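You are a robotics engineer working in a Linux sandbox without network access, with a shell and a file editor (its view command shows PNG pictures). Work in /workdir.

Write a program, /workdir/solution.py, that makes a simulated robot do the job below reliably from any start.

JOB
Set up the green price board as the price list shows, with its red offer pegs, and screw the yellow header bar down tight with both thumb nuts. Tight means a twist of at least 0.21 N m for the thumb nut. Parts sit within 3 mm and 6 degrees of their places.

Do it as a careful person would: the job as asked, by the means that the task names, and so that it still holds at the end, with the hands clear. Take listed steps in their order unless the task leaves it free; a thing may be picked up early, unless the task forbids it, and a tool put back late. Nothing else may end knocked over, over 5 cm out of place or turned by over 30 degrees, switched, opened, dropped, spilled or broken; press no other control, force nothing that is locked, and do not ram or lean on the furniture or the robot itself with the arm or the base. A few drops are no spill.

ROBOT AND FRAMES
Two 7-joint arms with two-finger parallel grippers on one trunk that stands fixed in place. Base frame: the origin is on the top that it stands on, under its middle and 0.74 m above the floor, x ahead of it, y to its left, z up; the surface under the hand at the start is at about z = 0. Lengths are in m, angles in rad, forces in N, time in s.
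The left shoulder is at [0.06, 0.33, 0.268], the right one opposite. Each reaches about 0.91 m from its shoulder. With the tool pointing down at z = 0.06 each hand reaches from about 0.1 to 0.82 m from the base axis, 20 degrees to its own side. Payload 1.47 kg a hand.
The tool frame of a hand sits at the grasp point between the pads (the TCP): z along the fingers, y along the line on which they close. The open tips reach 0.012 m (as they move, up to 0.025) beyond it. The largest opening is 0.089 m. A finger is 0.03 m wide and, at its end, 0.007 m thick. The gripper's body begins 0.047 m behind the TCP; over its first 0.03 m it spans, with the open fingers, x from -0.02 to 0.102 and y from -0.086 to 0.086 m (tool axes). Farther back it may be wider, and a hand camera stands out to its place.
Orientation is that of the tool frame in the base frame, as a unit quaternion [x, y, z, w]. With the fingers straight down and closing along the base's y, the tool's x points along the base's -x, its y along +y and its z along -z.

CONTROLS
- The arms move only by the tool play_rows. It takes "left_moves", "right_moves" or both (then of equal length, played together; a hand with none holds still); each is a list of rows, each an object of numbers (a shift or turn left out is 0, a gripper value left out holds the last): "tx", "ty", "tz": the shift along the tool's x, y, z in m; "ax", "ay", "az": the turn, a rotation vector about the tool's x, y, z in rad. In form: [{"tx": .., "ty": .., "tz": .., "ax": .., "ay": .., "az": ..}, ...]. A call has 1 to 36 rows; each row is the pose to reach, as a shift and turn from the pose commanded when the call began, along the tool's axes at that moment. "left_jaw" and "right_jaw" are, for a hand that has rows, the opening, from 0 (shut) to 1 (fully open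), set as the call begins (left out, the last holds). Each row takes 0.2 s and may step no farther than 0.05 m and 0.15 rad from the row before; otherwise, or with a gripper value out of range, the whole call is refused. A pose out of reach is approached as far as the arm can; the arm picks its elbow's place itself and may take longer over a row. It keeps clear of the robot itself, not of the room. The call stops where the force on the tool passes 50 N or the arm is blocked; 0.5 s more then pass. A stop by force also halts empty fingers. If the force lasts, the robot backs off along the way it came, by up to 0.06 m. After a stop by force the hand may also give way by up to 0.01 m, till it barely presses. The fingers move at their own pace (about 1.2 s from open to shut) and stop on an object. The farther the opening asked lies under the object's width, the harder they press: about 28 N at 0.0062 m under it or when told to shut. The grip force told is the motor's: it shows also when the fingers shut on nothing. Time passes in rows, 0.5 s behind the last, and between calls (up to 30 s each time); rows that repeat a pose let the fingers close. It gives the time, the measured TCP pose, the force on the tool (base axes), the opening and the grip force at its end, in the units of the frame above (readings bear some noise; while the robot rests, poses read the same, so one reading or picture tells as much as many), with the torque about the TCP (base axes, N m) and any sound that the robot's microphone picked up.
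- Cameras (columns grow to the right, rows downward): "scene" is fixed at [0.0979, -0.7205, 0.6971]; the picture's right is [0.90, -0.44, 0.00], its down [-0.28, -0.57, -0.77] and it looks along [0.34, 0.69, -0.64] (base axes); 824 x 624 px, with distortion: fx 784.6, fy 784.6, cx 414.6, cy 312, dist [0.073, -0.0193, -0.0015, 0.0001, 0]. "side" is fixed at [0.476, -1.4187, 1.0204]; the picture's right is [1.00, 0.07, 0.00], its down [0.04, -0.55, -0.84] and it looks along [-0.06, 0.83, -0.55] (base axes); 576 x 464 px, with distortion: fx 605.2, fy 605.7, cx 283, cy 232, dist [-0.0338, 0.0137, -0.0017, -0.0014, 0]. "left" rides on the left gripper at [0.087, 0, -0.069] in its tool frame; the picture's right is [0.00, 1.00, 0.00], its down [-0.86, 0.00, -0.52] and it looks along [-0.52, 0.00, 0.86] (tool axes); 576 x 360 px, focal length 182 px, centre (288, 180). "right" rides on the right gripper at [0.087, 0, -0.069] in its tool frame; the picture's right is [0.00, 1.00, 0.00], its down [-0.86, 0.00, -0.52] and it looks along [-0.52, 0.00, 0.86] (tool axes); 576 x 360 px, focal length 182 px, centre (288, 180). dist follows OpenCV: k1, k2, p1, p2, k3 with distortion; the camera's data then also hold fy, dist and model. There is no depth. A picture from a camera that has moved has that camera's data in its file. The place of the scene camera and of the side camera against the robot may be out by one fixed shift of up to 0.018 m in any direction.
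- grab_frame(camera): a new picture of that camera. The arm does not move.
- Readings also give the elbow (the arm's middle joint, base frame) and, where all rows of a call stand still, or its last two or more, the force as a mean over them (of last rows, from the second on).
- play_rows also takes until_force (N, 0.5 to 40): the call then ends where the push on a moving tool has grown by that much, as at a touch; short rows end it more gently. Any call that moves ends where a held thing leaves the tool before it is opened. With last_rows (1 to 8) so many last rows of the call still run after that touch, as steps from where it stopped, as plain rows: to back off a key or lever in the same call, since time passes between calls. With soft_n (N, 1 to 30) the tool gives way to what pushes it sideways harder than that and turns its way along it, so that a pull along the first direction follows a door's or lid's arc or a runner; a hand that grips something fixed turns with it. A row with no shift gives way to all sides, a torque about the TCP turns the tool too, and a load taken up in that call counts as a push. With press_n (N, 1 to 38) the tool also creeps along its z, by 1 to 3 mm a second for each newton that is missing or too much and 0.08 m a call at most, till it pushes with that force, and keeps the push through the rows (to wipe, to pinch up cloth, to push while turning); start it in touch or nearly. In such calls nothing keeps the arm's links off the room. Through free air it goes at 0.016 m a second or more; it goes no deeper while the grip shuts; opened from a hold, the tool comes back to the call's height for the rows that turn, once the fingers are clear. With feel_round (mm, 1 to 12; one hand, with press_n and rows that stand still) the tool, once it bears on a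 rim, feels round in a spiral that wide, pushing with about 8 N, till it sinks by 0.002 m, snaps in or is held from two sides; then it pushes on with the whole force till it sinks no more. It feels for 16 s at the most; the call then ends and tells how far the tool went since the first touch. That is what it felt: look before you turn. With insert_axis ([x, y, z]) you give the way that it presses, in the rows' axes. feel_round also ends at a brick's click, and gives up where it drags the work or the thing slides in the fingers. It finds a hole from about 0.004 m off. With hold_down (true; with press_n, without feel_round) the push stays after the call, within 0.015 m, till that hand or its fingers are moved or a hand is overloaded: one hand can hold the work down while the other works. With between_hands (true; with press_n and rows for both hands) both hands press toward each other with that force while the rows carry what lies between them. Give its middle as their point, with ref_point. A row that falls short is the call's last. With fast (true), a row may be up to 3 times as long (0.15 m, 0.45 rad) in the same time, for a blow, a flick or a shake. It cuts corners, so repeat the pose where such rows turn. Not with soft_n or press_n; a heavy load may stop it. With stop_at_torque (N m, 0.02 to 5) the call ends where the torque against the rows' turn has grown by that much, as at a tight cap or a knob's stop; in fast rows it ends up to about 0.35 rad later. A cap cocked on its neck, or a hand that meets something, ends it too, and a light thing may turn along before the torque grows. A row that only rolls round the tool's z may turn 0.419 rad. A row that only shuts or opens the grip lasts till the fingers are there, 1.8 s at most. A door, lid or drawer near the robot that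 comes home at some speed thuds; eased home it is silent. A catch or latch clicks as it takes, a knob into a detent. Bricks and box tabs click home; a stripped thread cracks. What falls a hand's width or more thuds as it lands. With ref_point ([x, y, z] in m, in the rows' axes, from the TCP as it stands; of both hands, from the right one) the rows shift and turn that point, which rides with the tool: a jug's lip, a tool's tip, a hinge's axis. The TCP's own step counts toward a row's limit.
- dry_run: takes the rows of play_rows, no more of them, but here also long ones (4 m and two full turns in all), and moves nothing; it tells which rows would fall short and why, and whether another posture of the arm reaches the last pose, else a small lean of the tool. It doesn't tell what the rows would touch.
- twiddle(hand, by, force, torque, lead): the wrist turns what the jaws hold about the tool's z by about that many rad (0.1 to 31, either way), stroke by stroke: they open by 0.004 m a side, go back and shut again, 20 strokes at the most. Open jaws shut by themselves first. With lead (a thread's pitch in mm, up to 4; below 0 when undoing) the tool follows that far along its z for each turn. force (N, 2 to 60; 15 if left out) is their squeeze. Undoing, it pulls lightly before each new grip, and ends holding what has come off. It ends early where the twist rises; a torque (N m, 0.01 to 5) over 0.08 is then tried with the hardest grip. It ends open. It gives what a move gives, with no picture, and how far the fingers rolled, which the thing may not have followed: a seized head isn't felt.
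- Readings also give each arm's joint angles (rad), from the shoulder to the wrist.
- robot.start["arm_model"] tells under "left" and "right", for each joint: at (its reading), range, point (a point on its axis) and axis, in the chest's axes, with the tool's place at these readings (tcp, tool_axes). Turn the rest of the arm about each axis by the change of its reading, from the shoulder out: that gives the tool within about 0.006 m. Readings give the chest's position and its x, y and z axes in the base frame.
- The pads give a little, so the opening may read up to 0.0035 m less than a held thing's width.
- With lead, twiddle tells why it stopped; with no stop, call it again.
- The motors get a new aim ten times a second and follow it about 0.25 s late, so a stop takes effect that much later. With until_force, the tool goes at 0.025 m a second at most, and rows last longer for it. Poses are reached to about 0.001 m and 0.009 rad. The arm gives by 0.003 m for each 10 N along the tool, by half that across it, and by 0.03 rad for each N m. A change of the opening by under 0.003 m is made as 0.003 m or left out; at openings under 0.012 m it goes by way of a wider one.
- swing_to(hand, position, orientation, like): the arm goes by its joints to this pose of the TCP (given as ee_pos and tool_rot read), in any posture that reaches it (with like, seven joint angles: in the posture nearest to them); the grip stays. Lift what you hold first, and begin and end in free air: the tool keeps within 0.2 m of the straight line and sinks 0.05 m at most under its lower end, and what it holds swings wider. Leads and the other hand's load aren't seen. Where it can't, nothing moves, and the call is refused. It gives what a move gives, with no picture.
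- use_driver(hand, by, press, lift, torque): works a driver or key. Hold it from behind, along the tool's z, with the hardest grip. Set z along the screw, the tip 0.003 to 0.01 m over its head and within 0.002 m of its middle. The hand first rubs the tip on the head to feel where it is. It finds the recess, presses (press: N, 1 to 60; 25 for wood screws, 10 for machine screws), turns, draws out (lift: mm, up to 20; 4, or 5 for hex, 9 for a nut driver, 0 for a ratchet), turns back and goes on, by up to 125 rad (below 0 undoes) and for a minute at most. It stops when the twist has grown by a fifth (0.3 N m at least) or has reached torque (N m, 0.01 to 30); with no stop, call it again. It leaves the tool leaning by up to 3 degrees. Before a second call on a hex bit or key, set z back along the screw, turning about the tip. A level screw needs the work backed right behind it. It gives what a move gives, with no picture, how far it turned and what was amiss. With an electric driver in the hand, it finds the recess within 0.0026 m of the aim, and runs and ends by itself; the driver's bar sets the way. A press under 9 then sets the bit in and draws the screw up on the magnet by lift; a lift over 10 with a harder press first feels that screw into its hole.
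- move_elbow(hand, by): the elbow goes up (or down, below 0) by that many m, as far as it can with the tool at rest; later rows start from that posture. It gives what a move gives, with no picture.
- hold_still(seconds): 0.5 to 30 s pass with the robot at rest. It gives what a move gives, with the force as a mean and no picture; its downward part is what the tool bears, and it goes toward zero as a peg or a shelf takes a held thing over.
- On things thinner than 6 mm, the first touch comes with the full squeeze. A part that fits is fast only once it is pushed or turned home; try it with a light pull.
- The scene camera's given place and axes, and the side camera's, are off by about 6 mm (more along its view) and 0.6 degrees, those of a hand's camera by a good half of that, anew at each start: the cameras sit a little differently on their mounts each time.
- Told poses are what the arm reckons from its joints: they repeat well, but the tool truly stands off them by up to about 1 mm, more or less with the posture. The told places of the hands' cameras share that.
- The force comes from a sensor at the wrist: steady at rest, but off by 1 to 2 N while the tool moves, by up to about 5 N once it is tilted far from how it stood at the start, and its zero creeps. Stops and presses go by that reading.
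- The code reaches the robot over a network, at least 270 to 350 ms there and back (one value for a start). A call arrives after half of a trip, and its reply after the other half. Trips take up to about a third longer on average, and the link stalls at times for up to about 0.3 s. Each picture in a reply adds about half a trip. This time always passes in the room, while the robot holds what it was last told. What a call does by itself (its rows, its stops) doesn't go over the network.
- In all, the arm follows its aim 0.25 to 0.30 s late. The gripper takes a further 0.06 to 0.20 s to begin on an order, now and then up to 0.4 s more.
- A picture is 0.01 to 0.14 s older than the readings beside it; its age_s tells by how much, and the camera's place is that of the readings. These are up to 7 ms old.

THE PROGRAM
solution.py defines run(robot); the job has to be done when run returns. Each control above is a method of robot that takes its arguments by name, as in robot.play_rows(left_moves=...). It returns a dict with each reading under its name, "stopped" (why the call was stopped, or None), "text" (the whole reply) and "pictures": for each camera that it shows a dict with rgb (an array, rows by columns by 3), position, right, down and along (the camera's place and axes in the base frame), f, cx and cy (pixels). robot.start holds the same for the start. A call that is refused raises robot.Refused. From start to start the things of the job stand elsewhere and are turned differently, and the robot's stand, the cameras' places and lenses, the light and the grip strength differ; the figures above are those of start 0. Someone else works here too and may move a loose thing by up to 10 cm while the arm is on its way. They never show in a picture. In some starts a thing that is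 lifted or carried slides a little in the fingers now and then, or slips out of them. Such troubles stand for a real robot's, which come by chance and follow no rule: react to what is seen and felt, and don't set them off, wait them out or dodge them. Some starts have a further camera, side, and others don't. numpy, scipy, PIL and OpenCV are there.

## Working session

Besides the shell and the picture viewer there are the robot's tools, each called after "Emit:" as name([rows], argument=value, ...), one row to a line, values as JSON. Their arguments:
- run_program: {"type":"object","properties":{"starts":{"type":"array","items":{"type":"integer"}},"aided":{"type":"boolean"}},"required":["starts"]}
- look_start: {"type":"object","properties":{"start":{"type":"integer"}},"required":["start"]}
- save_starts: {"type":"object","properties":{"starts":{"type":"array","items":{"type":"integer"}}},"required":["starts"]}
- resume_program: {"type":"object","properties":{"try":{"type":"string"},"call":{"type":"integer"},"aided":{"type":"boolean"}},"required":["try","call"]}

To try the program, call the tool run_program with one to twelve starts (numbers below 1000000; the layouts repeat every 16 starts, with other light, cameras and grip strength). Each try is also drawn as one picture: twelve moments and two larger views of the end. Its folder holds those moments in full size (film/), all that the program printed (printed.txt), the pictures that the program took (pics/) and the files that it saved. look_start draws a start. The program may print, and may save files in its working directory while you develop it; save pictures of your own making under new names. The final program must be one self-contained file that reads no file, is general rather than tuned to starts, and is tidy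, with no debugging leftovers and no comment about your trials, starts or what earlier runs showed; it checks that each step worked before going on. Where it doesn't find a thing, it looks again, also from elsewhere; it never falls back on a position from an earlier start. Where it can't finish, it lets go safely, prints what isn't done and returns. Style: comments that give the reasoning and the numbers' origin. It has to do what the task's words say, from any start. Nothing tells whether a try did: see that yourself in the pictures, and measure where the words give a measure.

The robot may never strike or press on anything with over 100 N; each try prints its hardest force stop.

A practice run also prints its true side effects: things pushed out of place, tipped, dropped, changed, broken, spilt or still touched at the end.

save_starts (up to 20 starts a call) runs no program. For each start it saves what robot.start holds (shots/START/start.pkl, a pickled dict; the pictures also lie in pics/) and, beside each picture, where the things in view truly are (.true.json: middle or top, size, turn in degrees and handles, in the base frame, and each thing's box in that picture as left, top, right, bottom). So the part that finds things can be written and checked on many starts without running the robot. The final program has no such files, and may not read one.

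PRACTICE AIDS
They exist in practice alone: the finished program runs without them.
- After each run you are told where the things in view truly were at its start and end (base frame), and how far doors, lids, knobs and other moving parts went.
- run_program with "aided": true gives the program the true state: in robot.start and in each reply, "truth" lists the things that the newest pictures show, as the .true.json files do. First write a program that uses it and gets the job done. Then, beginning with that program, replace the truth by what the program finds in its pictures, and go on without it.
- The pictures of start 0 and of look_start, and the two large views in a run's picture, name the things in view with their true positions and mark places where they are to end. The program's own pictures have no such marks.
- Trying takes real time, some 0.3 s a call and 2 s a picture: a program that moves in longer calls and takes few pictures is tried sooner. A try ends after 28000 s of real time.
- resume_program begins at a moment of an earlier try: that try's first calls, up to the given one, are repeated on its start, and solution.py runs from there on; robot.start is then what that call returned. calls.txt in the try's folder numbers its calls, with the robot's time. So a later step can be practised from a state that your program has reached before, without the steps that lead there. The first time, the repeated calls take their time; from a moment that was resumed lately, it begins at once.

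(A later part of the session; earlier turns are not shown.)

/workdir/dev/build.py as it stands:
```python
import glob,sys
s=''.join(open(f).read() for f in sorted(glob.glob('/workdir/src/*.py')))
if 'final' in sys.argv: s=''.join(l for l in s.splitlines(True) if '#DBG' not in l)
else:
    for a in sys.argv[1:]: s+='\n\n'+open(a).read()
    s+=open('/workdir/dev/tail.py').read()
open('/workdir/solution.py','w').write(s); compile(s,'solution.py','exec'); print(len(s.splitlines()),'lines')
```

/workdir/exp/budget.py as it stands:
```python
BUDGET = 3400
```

```bash
cd /workdir; python dev/build.py exp/budget.py; for s in 5 10 1; do echo == $s; tail -n +4 runs/034_start$s/log.txt | grep -v "crowded" | cut -c1-200; done
```

```text
2242 lines
== 5
list p120ps175d349p [520.5, -1.7, 1.3, -90.0] ['0', '1', '1', '2', '3', '4', '5', '6', '7', '8', '9', 'bar', 'drink mix', 'nut', 'nut', 'peg', 'peg', 'pine', 'softener'] []
plan bar left [336.9, -240.9, 12.0, 0.9] grip [-55.0, -0.0, -16.3, -180.0] 1.00 to False 2.8 t 136.9 SHIFT -1.0>9.0
#14  close look True [0.4, 0.1, -0.0, -0.5]
  grip 0.03 [0.2, 0.2, 0.3, 0.2]
  meeting 6.9 [360.0, 6.0, 240.0, 90.0] [-0. -1.  0.] [-0. -0. -1.]
  passed True 0.03 [1.1, 0.4, 0.0] [0.01, 0.04, -0.1]
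  set down [0.6, 0.1, -0.0, -0.0]
#15#16#17#18#19hunt bar [ 332. -298.    0.] 5 0.61 [304.8, -297.8, 12.9, -0.0] [ 0. -0. -1.] True
#20#21#22#23hunt bar [ 304.8 -298.     0. ] 8 0.84 [333.0, -297.9, 12.6, -0.0] [ 0. -0. -1.] True
plan bar right [333.0, -297.9, 12.6, -0.0] grip [-55.0, -0.0, -16.3, -180.0] 1.00 to False 2.4 t 319.9 SHIFT -1.0>9.0
#24  close look True [0.0, 0.0, 0.0, 0.0]
  grip 0.03 [-0.1, -0.7, -0.3, -0.0]
TROUBLE Trouble the hands find no way to meet [388.5, -297.9, 94.2, -180.0]
  set down [0.4, 0.5, -0.9, -0.1]
plan bar right [176.0, -82.0, 12.0, 45.0] grip [-55.0, -0.0, -16.3, -180.0] 1.00 to False 3.0 t 394.0 SHIFT -1.0>9.0
#25  close look True [0.2, -0.5, -0.0, -0.3]
  grip 0.03 [-0.6, -0.1, -0.3, -0.1]
  meeting 6.9 [360.0, -6.0, 240.0, -90.0] [-0.  1.  0.] [-0.  0. -1.]
  passed True 0.03 [-0.2, 0.3, 0.2] [-0.03, -0.02, -0.05]
  set down [-0.4, 0.6, 0.3, -0.0]
#26#27#28  dry run left hand would fall short: row 17, 18, 19, 20 (row 17: the arm would meet the other arm; short by 0.018 m and 0.297 rad; no clear posture reaches the last pose from here; it does w
  dry run left hand would fall short: row 16, 17, 18, 19, 20 (row 16: the arm would meet the other arm; short by 0.003 m and 0.052 rad; no clear posture reaches the last pose from here; it does with t
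  dry run left hand would fall short: row 16, 17, 18, 19, 20 (row 16: the arm would meet the other arm; short by 0.017 m and 0.297 rad; no clear posture reaches the last pose from here; it does with t
  dry run left hand would fall short: row 16, 17, 18, 19, 20 (row 16: the arm would meet the other arm; short by 0.013 m and 0.227 rad; no clear posture reaches the last pose from here; it does with t
  dry run left hand would fall short: row 16, 17, 18, 19, 20 (row 16: the arm would meet the other arm; short by 0.005 m and 0.052 rad; no clear posture reaches the last pose from here; it does with t
  no route left [130.9, -4.3, 220.0, -150.0] [221.0, -159.9, 170.0, 30.0]
#29hunt bar [176. -82.   0.] 4 0.92 [175.6, -83.3, 0.0, -134.6] [-0.  0.  1.] True
plan bar left [174.9, -83.8, 0.0, -134.8] grip [0.0, 0.0, 28.0, 180.0] -1.00 to [0.0, 87.0, 18.0, -0.0] 18.3 t 499.7 
#30  close look True [-1.2, 0.3, 0.0, 0.1]
  grip 0.03 [-0.5, 0.2, 0.1, 0.1]
#31  board [-0.3, -0.2, 0.0, 0.1] 1.00 495 ['0.99']
  in hand [-0.4 -0.   0. ] 0.0 0.94 | [ 0.5 -0.  -0.8] -0.1 0.94 | [ 0.2  0.  -0.3] -0.4 0.88 |
  press [0.3, -0.8, 0.2, 0.1] [-1.  2. -5.]
#32#33#34#35  board [0.4, 0.3, -0.0, -0.0] 0.98 2241 ['0.99', '0.98', '1.00', '0.98']
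  check bar s0.98 n583 d0.8 bar 0.92
real 599 cpu 114
== 10
plan bar right [241.0, -402.2, 12.0, 17.7] grip [-55.0, -0.0, -16.3, -180.0] 1.00 to False 3.6 t 115.1 SHIFT -1.0>9.0
#16  close look True [-0.4, 0.8, -0.0, 0.1]
  grip 0.0299 [0.5, 0.3, -0.6, 0.3]
  meeting 6.9 [360.0, -6.0, 240.0, -90.0] [-0.  1.  0.] [-0.  0. -1.]
  passed True 0.0299 [-2.6, -1.0, -0.3] [-0.04, -0.03, 0.13]
  set down [1.2, -0.1, -0.0, -0.2]
#17#18#19#20hunt bar [128.  98.   0.] 4 0.90 [128.2, 95.8, 12.5, -89.7] [-0. -0. -1.] True
plan bar left [128.2, 95.8, 12.5, -89.7] grip [-55.0, -0.0, -16.3, -180.0] 1.00 to False 3.1 t 341.1 SHIFT -1.0>9.0
#21  close look True [0.0, 0.0, 0.0, -0.0]
  grip 0.0 [-0.0, 0.1, -0.0, 0.1]
TROUBLE Trouble the fingers did not close on the bar [129.6, 41.2, 94.3, 90.6]
#22#23#24#25hunt bar [128.2  95.8   0. ] 4 0.74 [107.0, 171.0, 12.4, -88.0] [-0. -0. -1.] True
plan bar right [107.0, 171.0, 12.4, -88.0] grip [-55.0, -0.0, -16.3, 0.0] 1.00 to False 3.0 t 447.3 SHIFT -1.0>9.0
#26  close look True [-1.2, -0.3, 0.0, -0.0]
  grip 0.0299 [-0.1, -0.3, -0.4, -0.1]
  meeting 2.4 [360.0, -4.2, 244.2, -180.0] [ 0.   0.7 -0.7] [ 1. -0.  0.]
  passed False 0.0356 [-0.1, -1.2, -0.1] [0.12, -0.06, 0.06]
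TROUBLE Trouble the left hand could not take over [305.6, -15.7, 256.2, -179.7]
  set down [0.3, 1.1, -0.9, 0.0]
plan bar left [128.0, 98.0, 12.0, -45.0] grip [-55.0, -0.0, -16.3, -180.0] 1.00 to False 3.1 t 542.8 SHIFT -1.0>9.0
#27  close look True [0.3, 1.7, -0.0, 0.4]
  grip 0.0299 [0.4, -0.0, -0.2, 0.0]
  meeting 6.9 [360.0, 6.0, 240.0, 90.0] [-0. -1.  0.] [-0. -0. -1.]
  passed True 0.0299 [1.6, 1.5, -1.1] [0.28, -0.05, 0.03]
  set down [-0.8, -0.2, -18.7, -0.0]
#28#29#30#31hunt bar [128.  98.   0.] 4 0.88 [118.2, 74.8, 0.0, -100.1] [-0.  0.  1.] True
plan bar left [119.0, 74.4, 0.0, -100.3] grip [0.0, 0.0, 28.0, 180.0] -1.00 to [0.0, 87.0, 18.0, -0.0] 3.7 t 713.2 
#32  close look True [-0.2, -1.0, 0.0, -0.1]
  grip 0.0299 [-0.0, -0.3, -0.0, -0.0]
#33  board [-0.1, -0.3, 0.0, -0.0] 0.91 490 ['0.90']
  in hand [-0.1  0.4 -0. ] 0.0 0.70 | [ 0.7  0.5 -2.5] 0.1 1.00 | [ 0.8  0.3 -1.1] -0.8 0.73 |
  press [1.0, -0.4, 0.2, -0.1] [-0.8  2.2 -5.7]
#34#35#36#37#38  board [0.3, 0.3, 0.0, -0.0] 0.87 2869 ['0.92', '0.92', '0.94', '0.92', '0.94']
  check bar s0.93 n1019 d1.7 bar 0.95
real 782 cpu 107
== 1
plan bar left [530.9, -144.8, 12.0, 160.5] grip [-55.0, -0.0, -16.3, 0.0] 1.00 to False 2.6 t 139.0 SHIFT -1.0>9.0
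#16  close look True [-2.2, 0.8, -0.0, 0.2]
  grip 0.03 [0.2, -0.3, -0.0, 0.0]
  meeting 6.9 [357.1, 5.3, 240.0, -61.4] [ 0.5 -0.9  0. ] [ 0. -0. -1.]
  passed True 0.03 [0.5, 0.0, -0.3] [0.07, 0.07, -0.05]
  set down [0.9, 0.1, 0.7, -0.2]
#17#18#19#20#21#22hunt bar [392. -34.   0.] 6 0.95 [392.5, -119.0, 13.2, 90.2] [-0.  0. -1.] True
#23#24#25#26#27#28hunt bar [ 392.5 -119.     0. ] 8 0.97 [392.2, -118.9, 13.0, 90.2] [ 0.  0. -1.] True
plan bar right [392.2, -118.9, 13.0, 90.2] grip [-55.0, -0.0, -16.3, -180.0] 1.00 to False 2.6 t 340.9 SHIFT -1.0>9.0
#29  close look True [0.0, 0.0, 0.0, -0.0]
  grip 0.03 [0.2, 0.7, 0.3, -0.3]
TROUBLE Trouble the hands find no way to meet [392.7, -64.2, 94.5, -89.5]
TROUBLE Slipped the bar slipped out of the fingers [388.0, -105.8, 36.4, -179.9]
#30#31#32#33#34#35hunt bar [ 332.8 -106.     0. ] 6 0.90 [332.6, -109.9, 13.0, -179.7] [ 0.  0. -1.] True
plan bar right [332.6, -109.9, 13.0, -179.7] grip [55.0, -0.0, -16.3, 0.0] 1.00 to False 2.5 t 432.8 SHIFT -1.0>9.0
#36  close look True [0.0, 0.0, 0.0, 0.0]
  grip 0.03 [-0.0, 0.3, 0.0, -0.1]
  meeting 6.8 [360.0, -6.0, 240.0, 90.0] [0. 1. 0.] [ 0.  0. -1.]
  passed True 0.03 [-0.5, 0.3, -0.1] [-0.07, -0.03, -0.03]
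  dry run left hand would fall short: row 13, 14, 15, 16, 17, 18, 19, 20 (row 13: joint 1 at its end (1 is at the shoulder); short by 0.018 m and 0.14 rad; another posture of the arm reaches the last 
  dry run left hand would fall short: row 11, 12, 13, 14, 15, 16, 17, 18, 19, 20 (row 11: joint 1 at its end (1 is at the shoulder); short by 0.008 m and 0.087 rad; another posture of the arm reaches 
  dry run left hand would fall short: row 11, 12, 13, 14, 15, 16, 17, 18, 19, 20 (row 11: joint 1 at its end (1 is at the shoulder); short by 0.016 m and 0.227 rad; another posture of the arm reaches 
  dry run left hand would fall short: row 9, 10, 11, 12, 13, 14, 15, 16, 17, 18, 19, 20 (row 9: joint 1 at its end (1 is at the shoulder); short by 0.006 m and 0.087 rad; another posture of the arm re
  dry run left hand would fall short: row 18, 19, 20 (row 18: joint 1 at its end (1 is at the shoulder); short by 0.067 m and 0.0 rad; another posture of the arm reaches the last pose)
  no route left [360.6, 22.0, 239.5, -89.9] [332.0, -106.0, 93.0, 180.0]
  dry run left hand would fall short: row 9, 10, 11, 12, 13, 14, 15, 16, 17, 18, 19, 20 (row 9: joint 1 at its end (1 is at the shoulder); short by 0.01 m and 0.105 rad; another posture of the arm rea
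  dry run left hand would fall short: row 9, 10, 11, 12, 13, 14, 15, 16, 17, 18, 19, 20 (row 9: joint 1 at its end (1 is at the shoulder); short by 0.018 m and 0.244 rad; another posture of the arm re
  dry run left hand would fall short: row 8, 9, 10, 11, 12, 13, 14, 15, 16, 17, 18, 19, 20 (row 8: joint 1 at its end (1 is at the shoulder); short by 0.01 m and 0.157 rad; another posture of the arm 
  dry run left hand would fall short: row 9, 10, 11, 12, 13, 14, 15, 16, 17, 18, 19, 20 (row 9: joint 1, 6 at its end (1 is at the shoulder); short by 0.007 m and 0.105 rad; another posture of the arm
  dry run left hand would fall short: row 7, 8, 9, 10, 11, 12, 13, 14, 15, 16, 17, 18, 19, 20 (row 7: joint 1 at its end (1 is at the shoulder); short by 0.005 m and 0.087 rad; another posture of the 
  no route left [360.6, 22.0, 239.5, -89.9] [212.0, -82.0, 93.0, 90.0]
  dry run left hand would fall short: row 11, 12, 13, 14, 15, 16, 17, 18, 19, 20 (row 11: joint 1 at its end (1 is at the shoulder); short by 0.007 m and 0.07 rad; another posture of the arm reaches t
  dry run left hand would fall short: row 10, 11, 12, 13, 14, 15, 16, 17, 18, 19, 20 (row 10: joint 1 at its end (1 is at the shoulder); short by 0.009 m and 0.087 rad; another posture of the arm reac
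  dry run left hand would fall short: row 10, 11, 12, 13, 14, 15, 16, 17, 18, 19, 20 (row 10: joint 1 at its end (1 is at the shoulder); short by 0.016 m and 0.227 rad; another posture of the arm reac
  dry run left hand would fall short: row 13, 14, 15, 18, 19, 20 (row 13: joint 1 at its end (1 is at the shoulder); short by 0.007 m and 0.07 rad; another posture of the arm reaches the last pose)
  dry run left hand would fall short: row 9, 10, 11, 12, 13, 14, 15, 16, 17, 18, 19, 20 (row 9: joint 1 at its end (1 is at the shoulder); short by 0.012 m and 0.192 rad; another posture of the arm re
  no route left [360.6, 22.0, 239.5, -89.9] [212.0, -82.0, 93.0, 135.0]
  dry run left hand would fall short: row 7, 8, 9, 10, 11, 12, 13, 14, 15, 16, 17, 18, 19, 20 (row 7: joint 1 at its end (1 is at the shoulder); short by 0.02 m and 0.367 rad; another posture of the a
  dry run left hand would fall short: row 6, 7, 8, 9, 10, 11, 12, 13, 14, 15, 16, 17, 18, 19, 20 (row 6: joint 1 at its end (1 is at the shoulder); short by 0.007 m and 0.157 rad; another posture of t
  dry run left hand would fall short: row 6, 7, 8, 9, 10, 11, 12, 13, 14, 15, 16, 17, 18, 19, 20 (row 6: joint 1, 5, 6 at its end (1 is at the shoulder); short by 0.01 m and 0.279 rad; another posture
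  dry run left hand would fall short: row 6, 7, 8, 9, 10, 11, 12, 13, 14, 15, 16, 17, 18, 19, 20 (row 6: joint 5, 6 at its end (1 is at the shoulder); short by 0.004 m and 0.087 rad; another posture o
  dry run left hand would fall short: row 6, 7, 8, 9, 10, 11, 12, 13, 14, 15, 16, 18, 19, 20 (row 6: joint 5, 6 at its end (1 is at the shoulder); short by 0.007 m and 0.244 rad; another posture of th
  no route left [360.6, 22.0, 239.5, -89.9] [332.0, -106.0, 93.0, -0.0]
  dry run left hand would fall short: row 7, 8, 9, 10, 11, 12, 13, 14, 15, 16, 17, 18, 19, 20 (row 7: joint 1 at its end (1 is at the shoulder); short by 0.003 m and 0.052 rad; another posture of the 
  dry run left hand would fall short: row 18, 19, 20 (row 18: joint 1 at its end (1 is at the shoulder); short by 0.057 m and 0.0 rad; another posture of the arm reaches the last pose)
  dry run left hand would fall short: row 9, 10, 11, 12, 13, 14, 18, 19, 20 (row 9: joint 5, 6 at its end (1 is at the shoulder); short by 0.003 m and 0.087 rad; another posture of the arm reaches the
  dry run left hand would fall short: row 8, 9, 10, 11, 12, 13, 14, 15, 16, 17, 18, 19, 20 (row 8: joint 1 at its end (1 is at the shoulder); short by 0.007 m and 0.087 rad; another posture of the arm
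  dry run left hand would fall short: row 8, 9, 10, 11, 12, 13, 14, 15, 16, 17, 18, 19, 20 (row 8: joint 1 at its end (1 is at the shoulder); short by 0.007 m and 0.105 rad; another posture of the arm
  no route left [360.6, 22.0, 239.5, -89.9] [440.0, -118.0, 93.0, 135.0]
  dry run left hand would fall short: row 9, 10, 11, 12, 13, 14, 15, 16, 17, 18, 19, 20 (row 9: joint 1 at its end (1 is at the shoulder); short by 0.007 m and 0.087 rad; another posture of the arm re
  dry run left hand would fall short: row 9, 10, 11, 12, 13, 14, 15, 16, 17, 18, 19, 20 (row 9: joint 1 at its end (1 is at the shoulder); short by 0.017 m and 0.244 rad; another posture of the arm re
  dry run left hand would fall short: row 17, 18, 19, 20 (row 17: joint 1 at its end (1 is at the shoulder); short by 0.023 m and 0.0 rad; another posture of the arm reaches the last pose)
  dry run left hand would fall short: row 17, 18, 19, 20 (row 17: joint 1 at its end (1 is at the shoulder); short by 0.035 m and 0.0 rad; another posture of the arm reaches the last pose)
  dry run left hand would fall short: row 10, 11, 12, 13, 14, 15, 16, 17, 18, 19, 20 (row 10: joint 1 at its end (1 is at the shoulder); short by 0.005 m and 0.052 rad; another posture of the arm reac
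  no route left [360.6, 22.0, 239.5, -89.9] [440.0, -118.0, 93.0, 180.0]
  dry run left hand would fall short: row 6, 7, 8, 9, 10, 11, 12, 13, 14, 15, 16 (row 6: joint 1 at its end (1 is at the shoulder); short by 0.011 m and 0.192 rad; another posture of the arm reaches t
  dry run left hand would fall short: row 6, 7, 8, 9, 10, 11, 12, 13, 14, 15 (row 6: joint 1, 6 at its end (1 is at the shoulder); short by 0.014 m and 0.332 rad; another posture of the arm reaches th
  dry run left hand would fall short: row 6, 7, 8, 9, 10, 11, 12, 13, 14, 15 (row 6: joint 1, 5, 6 at its end (1 is at the shoulder); short by 0.012 m and 0.332 rad; another posture of the arm reaches
  dry run left hand would fall short: row 5, 6, 7, 8, 9, 10, 11, 12, 13, 14 (row 5: joint 1, 6 at its end (1 is at the shoulder); short by 0.004 m and 0.14 rad; another posture of the arm reaches the 
  dry run left hand would fall short: row 6, 7, 8, 9, 10, 11, 12, 13, 14, 19, 20 (row 6: joint 1, 5, 6 at its end (1 is at the shoulder); short by 0.013 m and 0.367 rad; another posture of the arm rea
  no route left [360.6, 22.0, 239.5, -89.9] [212.0, -82.0, 93.0, -45.0]
  dry run left hand would fall short: row 13, 14, 15 (row 13: joint 1 at its end (1 is at the shoulder); short by 0.017 m and 0.087 rad; another posture of the arm reaches the last pose)
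  dry run left hand would fall short: row 13, 14, 15, 16, 17, 18 (row 13: joint 1 at its end (1 is at the shoulder); short by 0.01 m and 0.07 rad; another posture of the arm reaches the last pose)
  dry run left hand would fall short: row 13, 14, 15, 16, 17, 18, 19, 20 (row 13: joint 1 at its end (1 is at the shoulder); short by 0.008 m and 0.052 rad; another posture of the arm reaches the last
  dry run left hand would fall short: row 16, 17, 18, 19, 20 (row 16: joint 1 at its end (1 is at the shoulder); short by 0.029 m and 0.0 rad; another posture of the arm reaches the last pose)
  dry run left hand would fall short: row 11, 12, 13, 14, 15, 16, 17, 18, 19, 20 (row 11: joint 1 at its end (1 is at the shoulder); short by 0.01 m and 0.087 rad; another posture of the arm reaches t
< truncated lines 143-312 >
...3: joint 1 at its end (1 is at the shoulder); short by 0.007 m and 0.14 rad; another posture of the arm reaches the last pose)
  dry run left hand would fall short: row 11, 12, 13, 14, 15, 16 (row 11: joint 1 at its end (1 is at the shoulder); short by 0.006 m and 0.07 rad; another posture of the arm reaches the last pose)
  dry run left hand would fall short: row 13, 14, 15, 16, 17, 18 (row 13: joint 1 at its end (1 is at the shoulder); short by 0.005 m and 0.07 rad; another posture of the arm reaches the last pose)
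  dry run left hand would fall short: row 18 (row 18: joint 1 at its end (1 is at the shoulder); short by 0.03 m and 0.0 rad; another posture of the arm reaches the last pose)
  no route left [295.5, 69.8, 130.0, -150.0] [250.5, -8.1, 220.0, 90.0]
  dry run left hand would fall short: row 14, 15, 16, 17, 18, 19, 20 (row 14: joint 1, 7 at its end (1 is at the shoulder); short by 0.009 m and 0.244 rad; another posture of the arm reaches the last 
  dry run left hand would fall short: row 14, 15, 16, 17, 18, 19, 20 (row 14: joint 1, 7 at its end (1 is at the shoulder); short by 0.004 m and 0.105 rad; another posture of the arm reaches the last 
  dry run left hand would fall short: row 13, 14, 15, 16, 17, 18, 19, 20 (row 13: joint 1, 7 at its end (1 is at the shoulder); short by 0.005 m and 0.105 rad; another posture of the arm reaches the l
  dry run left hand would fall short: row 14, 15, 16, 17, 18, 19, 20 (row 14: joint 1, 7 at its end (1 is at the shoulder); short by 0.01 m and 0.262 rad; another posture of the arm reaches the last p
  dry run left hand would fall short: row 14, 15, 16, 17, 18, 19, 20 (row 14: joint 1, 6, 7 at its end (1 is at the shoulder); short by 0.004 m and 0.157 rad; another posture of the arm reaches the la
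  no route left [295.5, 69.8, 130.0, -150.0] [250.5, -8.1, 220.0, -0.0]
  dry run left hand would fall short: row 8, 9, 10, 11, 12, 13, 14, 15, 16, 17, 18, 19, 20 (row 8: joint 1 at its end (1 is at the shoulder); short by 0.012 m and 0.279 rad; another posture of the arm
  dry run left hand would fall short: row 7, 8, 9, 10, 11, 12, 13, 14, 15, 16, 17, 18, 19, 20 (row 7: joint 1 at its end (1 is at the shoulder); short by 0.007 m and 0.14 rad; another posture of the a
  dry run left hand would fall short: row 9, 10, 11, 12, 13, 14, 15, 16, 17, 18, 19, 20 (row 9: joint 1 at its end (1 is at the shoulder); short by 0.011 m and 0.297 rad; another posture of the arm re
  dry run left hand would fall short: row 8, 9, 10, 11, 12, 13, 14, 15, 16, 17, 18, 19, 20 (row 8: joint 1 at its end (1 is at the shoulder); short by 0.005 m and 0.14 rad; another posture of the arm 
  dry run left hand would fall short: row 11, 12, 13, 14, 15, 16, 17, 18, 19, 20 (row 11: joint 1 at its end (1 is at the shoulder); short by 0.006 m and 0.122 rad; another posture of the arm reaches 
  no route left [295.5, 69.8, 130.0, -150.0] [295.5, -86.1, 130.0, -30.0]
  dry run left hand would fall short: row 3, 4, 5, 6, 7, 8 (row 3: joint 1 at its end (1 is at the shoulder); short by 0.01 m and 0.07 rad; another posture of the arm reaches the last pose)
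  dry run left hand would fall short: row 3, 4, 5, 6, 7, 8, 9, 10 (row 3: joint 1 at its end (1 is at the shoulder); short by 0.009 m and 0.052 rad; another posture of the arm reaches the last pose)
  dry run left hand would fall short: row 5, 6, 7, 8, 9, 10 (row 5: joint 1 at its end (1 is at the shoulder); short by 0.008 m and 0.052 rad; another posture of the arm reaches the last pose)
  dry run left hand would fall short: row 5, 6, 7, 8, 9, 10, 11, 12 (row 5: joint 1 at its end (1 is at the shoulder); short by 0.007 m and 0.052 rad; another posture of the arm reaches the last pose)
  dry run left hand would fall short: row 7, 8, 9, 10, 11 (row 7: joint 1 at its end (1 is at the shoulder); short by 0.007 m and 0.035 rad; another posture of the arm reaches the last pose)
  no route left [295.5, 69.8, 130.0, -150.0] [295.5, -86.1, 130.0, 150.0]
  dry run left hand would fall short: row 7, 8, 9, 10, 11, 12, 13, 14, 15, 16, 17, 18, 19 (row 7: joint 1 at its end (1 is at the shoulder); short by 0.008 m and 0.14 rad; another posture of the arm r
  dry run left hand would fall short: row 7, 8, 9, 10, 11, 12, 13, 14, 15, 16, 17, 18, 19, 20 (row 7: joint 1 at its end (1 is at the shoulder); short by 0.007 m and 0.122 rad; another posture of the 
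  dry run left hand would fall short: row 9, 10, 11, 12, 13, 14, 15, 16, 17, 18, 19, 20 (row 9: joint 1 at its end (1 is at the shoulder); short by 0.006 m and 0.105 rad; another posture of the arm re
  dry run left hand would fall short: row 8, 9, 10, 11, 12, 13, 14, 15, 16, 17, 18, 19, 20 (row 8: joint 1 at its end (1 is at the shoulder); short by 0.005 m and 0.07 rad; another posture of the arm 
  dry run left hand would fall short: row 12, 13, 14, 15, 16, 17, 18, 19, 20 (row 12: joint 1 at its end (1 is at the shoulder); short by 0.011 m and 0.14 rad; another posture of the arm reaches the l
  no route left [295.5, 69.8, 130.0, -150.0] [295.5, -86.1, 130.0, 60.0]
  dry run left hand would fall short: row 8, 9, 10, 11, 12, 13, 14, 15, 16, 17, 18, 19, 20 (row 8: joint 1 at its end (1 is at the shoulder); short by 0.011 m and 0.279 rad; another posture of the arm
  dry run left hand would fall short: row 9, 10, 11, 12, 13, 14, 15, 16, 17, 18, 19, 20 (row 9: joint 1 at its end (1 is at the shoulder); short by 0.01 m and 0.209 rad; another posture of the arm rea
  dry run left hand would fall short: row 8, 9, 10, 11, 12, 13, 14, 15, 16, 17, 18, 19, 20 (row 8: joint 1 at its end (1 is at the shoulder); short by 0.011 m and 0.209 rad; another posture of the arm
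  dry run left hand would fall short: row 8, 9, 10, 11, 12, 13, 14, 15, 16, 17, 18, 19, 20 (row 8: joint 1 at its end (1 is at the shoulder); short by 0.004 m and 0.07 rad; another posture of the arm 
  dry run left hand would fall short: row 9, 10, 11, 12, 13, 14, 15, 16, 17, 18, 19, 20 (row 9: joint 1 at its end (1 is at the shoulder); short by 0.004 m and 0.07 rad; another posture of the arm rea
  no route left [295.5, 69.8, 130.0, -150.0] [295.5, -86.1, 220.0, -30.0]
  dry run left hand would fall short: row 3, 4, 5, 6, 7, 8 (row 3: joint 1 at its end (1 is at the shoulder); short by 0.008 m and 0.052 rad; another posture of the arm reaches the last pose)
  dry run left hand would fall short: row 5, 6, 7, 8, 9, 10 (row 5: joint 1 at its end (1 is at the shoulder); short by 0.007 m and 0.035 rad; another posture of the arm reaches the last pose)
  dry run left hand would fall short: row 3, 4, 5, 6, 7, 8, 9 (row 3: joint 1 at its end (1 is at the shoulder); short by 0.009 m and 0.052 rad; another posture of the arm reaches the last pose)
  dry run left hand would fall short: row 5, 6, 7, 8, 9, 10, 11 (row 5: joint 1 at its end (1 is at the shoulder); short by 0.007 m and 0.035 rad; another posture of the arm reaches the last pose)
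  dry run left hand would fall short: row 7, 8, 9, 10, 11, 12 (row 7: joint 1 at its end (1 is at the shoulder); short by 0.007 m and 0.035 rad; another posture of the arm reaches the last pose)
  no route left [295.5, 69.8, 130.0, -150.0] [295.5, -86.1, 220.0, 150.0]
  dry run left hand would fall short: row 7, 8, 9, 10, 11, 12, 13, 14, 15, 16, 17, 18, 19 (row 7: joint 1 at its end (1 is at the shoulder); short by 0.005 m and 0.07 rad; another posture of the arm r
  dry run left hand would fall short: row 9, 10, 11, 12, 13, 14, 15, 16, 17, 18, 19, 20 (row 9: joint 1 at its end (1 is at the shoulder); short by 0.004 m and 0.07 rad; another posture of the arm rea
  dry run left hand would fall short: row 7, 8, 9, 10, 11, 12, 13, 14, 15, 16, 17, 18, 19, 20 (row 7: joint 1 at its end (1 is at the shoulder); short by 0.005 m and 0.07 rad; another posture of the a
  dry run left hand would fall short: row 8, 9, 10, 11, 12, 13, 14, 15, 16, 17, 18, 19, 20 (row 8: joint 1 at its end (1 is at the shoulder); short by 0.004 m and 0.07 rad; another posture of the arm 
  dry run left hand would fall short: row 10, 11, 12, 13, 14, 15, 16, 17, 18, 19, 20 (row 10: joint 1 at its end (1 is at the shoulder); short by 0.005 m and 0.07 rad; another posture of the arm reach
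  no route left [295.5, 69.8, 130.0, -150.0] [295.5, -86.1, 220.0, 60.0]
  dry run left hand would fall short: row 7, 8, 9, 10, 11, 12, 13, 14, 15, 16, 17, 18, 19, 20 (row 7: joint 1 at its end (1 is at the shoulder); short by 0.003 m and 0.07 rad; another posture of the a
  dry run left hand would fall short: row 8, 9, 10, 11, 12, 13, 14, 15, 16, 17, 18, 19, 20 (row 8: joint 1 at its end (1 is at the shoulder); short by 0.003 m and 0.07 rad; another posture of the arm 
  dry run left hand would fall short: row 6, 7, 8, 9, 10, 11, 12, 13, 14, 15, 16, 17, 18, 19, 20 (row 6: joint 1 at its end (1 is at the shoulder); short by 0.004 m and 0.07 rad; another posture of th
  dry run left hand would fall short: row 9, 10, 11, 12, 13, 14, 15, 16, 17, 18, 19, 20 (row 9: joint 1 at its end (1 is at the shoulder); short by 0.004 m and 0.07 rad; another posture of the arm rea
  dry run left hand would fall short: row 11, 12, 13, 14, 15, 16, 17, 18, 19, 20 (row 11: joint 1 at its end (1 is at the shoulder); short by 0.003 m and 0.052 rad; another posture of the arm reaches 
  no route left [295.5, 69.8, 130.0, -150.0] [385.5, -86.1, 170.0, 30.0]
  dry run left hand would fall short: row 3, 4, 5, 6 (row 3: joint 1 at its end (1 is at the shoulder); short by 0.031 m and 0.0 rad; another posture of the arm reaches the last pose)
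  dry run left hand would fall short: row 5, 6, 7, 8 (row 5: joint 1 at its end (1 is at the shoulder); short by 0.03 m and 0.017 rad; another posture of the arm reaches the last pose)
  dry run left hand would fall short: row 3, 4, 5, 6, 7, 8, 9, 10 (row 3: joint 1 at its end (1 is at the shoulder); short by 0.021 m and 0.0 rad; another posture of the arm reaches the last pose)
  dry run left hand would fall short: row 7, 8, 9, 10 (row 7: joint 1 at its end (1 is at the shoulder); short by 0.034 m and 0.0 rad; another posture of the arm reaches the last pose)
  dry run left hand would fall short: row 7, 8, 9, 10 (row 7: joint 1 at its end (1 is at the shoulder); short by 0.024 m and 0.0 rad; another posture of the arm reaches the last pose)
  no route left [295.5, 69.8, 130.0, -150.0] [385.5, -86.1, 170.0, -150.0]
  dry run left hand would fall short: row 5, 6, 7, 8, 9, 10, 11, 12 (row 5: joint 1 at its end (1 is at the shoulder); short by 0.015 m and 0.14 rad; another posture of the arm reaches the last pose)
  dry run left hand would fall short: row 7, 8, 9, 10, 11, 12, 13, 14 (row 7: joint 1 at its end (1 is at the shoulder); short by 0.015 m and 0.14 rad; another posture of the arm reaches the last pose
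  dry run left hand would fall short: row 5, 6, 7, 8, 9, 10, 11, 12, 13, 14, 15 (row 5: joint 1 at its end (1 is at the shoulder); short by 0.017 m and 0.14 rad; another posture of the arm reaches the
  dry run left hand would fall short: row 9, 10, 11, 12, 13, 14, 15, 16 (row 9: joint 1 at its end (1 is at the shoulder); short by 0.018 m and 0.14 rad; another posture of the arm reaches the last po
  dry run left hand would fall short: row 9, 10, 11, 12, 13, 14, 15 (row 9: joint 1 at its end (1 is at the shoulder); short by 0.008 m and 0.07 rad; another posture of the arm reaches the last pose)
  no route left [295.5, 69.8, 130.0, -150.0] [385.5, -86.1, 170.0, 120.0]
  dry run left hand would fall short: row 7, 8, 9, 10, 11, 12, 13, 14, 15, 16, 17, 18, 19, 20 (row 7: joint 1 at its end (1 is at the shoulder); short by 0.004 m and 0.07 rad; another posture of the a
  dry run left hand would fall short: row 8, 9, 10, 11, 12, 13, 14, 15, 16, 17, 18, 19, 20 (row 8: joint 1 at its end (1 is at the shoulder); short by 0.004 m and 0.07 rad; another posture of the arm 
  dry run left hand would fall short: row 7, 8, 9, 10, 11, 12, 13, 14, 15, 16, 17, 18, 19, 20 (row 7: joint 1 at its end (1 is at the shoulder); short by 0.004 m and 0.07 rad; another posture of the a
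  dry run left hand would fall short: row 8, 9, 10, 11, 12, 13, 14, 15, 16, 17, 18, 19, 20 (row 8: joint 1 at its end (1 is at the shoulder); short by 0.004 m and 0.07 rad; another posture of the arm 
  dry run left hand would fall short: row 9, 10, 11, 12, 13, 14, 15, 16, 17, 18, 19, 20 (row 9: joint 1 at its end (1 is at the shoulder); short by 0.005 m and 0.07 rad; another posture of the arm rea
  no route left [295.5, 69.8, 130.0, -150.0] [385.5, -86.1, 220.0, 30.0]
  dry run left hand would fall short: row 3, 4, 5, 6 (row 3: joint 1 at its end (1 is at the shoulder); short by 0.033 m and 0.017 rad; another posture of the arm reaches the last pose)
  dry run left hand would fall short: row 5, 6, 7, 8 (row 5: joint 1 at its end (1 is at the shoulder); short by 0.031 m and 0.017 rad; another posture of the arm reaches the last pose)
  dry run left hand would fall short: row 3, 4, 5, 6, 7, 8 (row 3: joint 1 at its end (1 is at the shoulder); short by 0.021 m and 0.0 rad; another posture of the arm reaches the last pose)
  dry run left hand would fall short: row 5, 6, 7, 8, 9 (row 5: joint 1 at its end (1 is at the shoulder); short by 0.032 m and 0.017 rad; another posture of the arm reaches the last pose)
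  dry run left hand would fall short: row 6, 7, 8, 9, 10 (row 6: joint 1 at its end (1 is at the shoulder); short by 0.004 m and 0.0 rad; another posture of the arm reaches the last pose)
  no route left [295.5, 69.8, 130.0, -150.0] [385.5, -86.1, 220.0, -150.0]
  dry run left hand would fall short: row 5, 6, 7, 8, 9, 10, 11, 12 (row 5: joint 1 at its end (1 is at the shoulder); short by 0.016 m and 0.14 rad; another posture of the arm reaches the last pose)
  dry run left hand would fall short: row 7, 8, 9, 10, 11, 12, 13, 14 (row 7: joint 1 at its end (1 is at the shoulder); short by 0.015 m and 0.14 rad; another posture of the arm reaches the last pose
  dry run left hand would fall short: row 5, 6, 7, 8, 9, 10, 11, 12, 13 (row 5: joint 1 at its end (1 is at the shoulder); short by 0.017 m and 0.14 rad; another posture of the arm reaches the last po
  dry run left hand would fall short: row 7, 8, 9, 10, 11, 12, 13, 14, 15 (row 7: joint 1 at its end (1 is at the shoulder); short by 0.017 m and 0.14 rad; another posture of the arm reaches the last 
  dry run left hand would fall short: row 8, 9, 10, 11, 12, 13, 14, 15, 16 (row 8: joint 1 at its end (1 is at the shoulder); short by 0.004 m and 0.035 rad; another posture of the arm reaches the las
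  no route left [295.5, 69.8, 130.0, -150.0] [385.5, -86.1, 220.0, 120.0]
#72#73#74#75hunt bar [340.5  -8.1   0. ] 8 0.60 [361.3, 1.6, 30.0, 0.6] [0.  0.8 0.6] True
#76#77#78#79#80#81hunt bar [259.8 173.3   0. ] 6 0.56 [365.2, -6.4, 23.3, 1.7] [0.  0.4 0.9] True
OVER BUDGET
real 1114 cpu 258
```

```bash
cd /workdir; ls; wc -l src/*; cat exp/flip.py; cat exp/budget.py
```

```text
dev
exp
pics
runs
shots
solution.py
src
start0
view
   107 src/10_geometry.py
   197 src/20_things.py
   208 src/30_view.py
    91 src/35_prints.py
   152 src/40_find.py
   170 src/45_fallen.py
   209 src/50_arm.py
   207 src/60_room.py
   398 src/70_hands.py
   470 src/80_job.py
  2209 total
BUDGET = 1100
_survey, _turn, _placing = Job.survey, Job.turn_over, placing_grips
_N = [0]
def _sv(self):
    _survey(self); room = self.room; self.steps = self.steps[2:3]
    while self.lacks('bar') and self.search(): pass
    bar, = [t for t in room.loose if t.shape is BAR]
    bar.pose = bar.pose @ frame((0, 0, .012), (np.pi, 0, 0))
def _to(self, giver):
    global placing_grips
    _N[0] += 1
    if _N[0] == 2:
        side = frame(BAR.middle, (np.pi / 2, 0, 0))
        placing_grips = lambda shape: [Grip(side @ tool_pose(0, 0, -2.5 * MM, w) @ behind_tips(.012), .012, 0) for w in (0, np.pi)]
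    try: _turn(self, giver)
    finally: placing_grips = _placing; self.shifts = 0
Job.survey, Job.turn_over = _sv, _to
BUDGET = 3400
```

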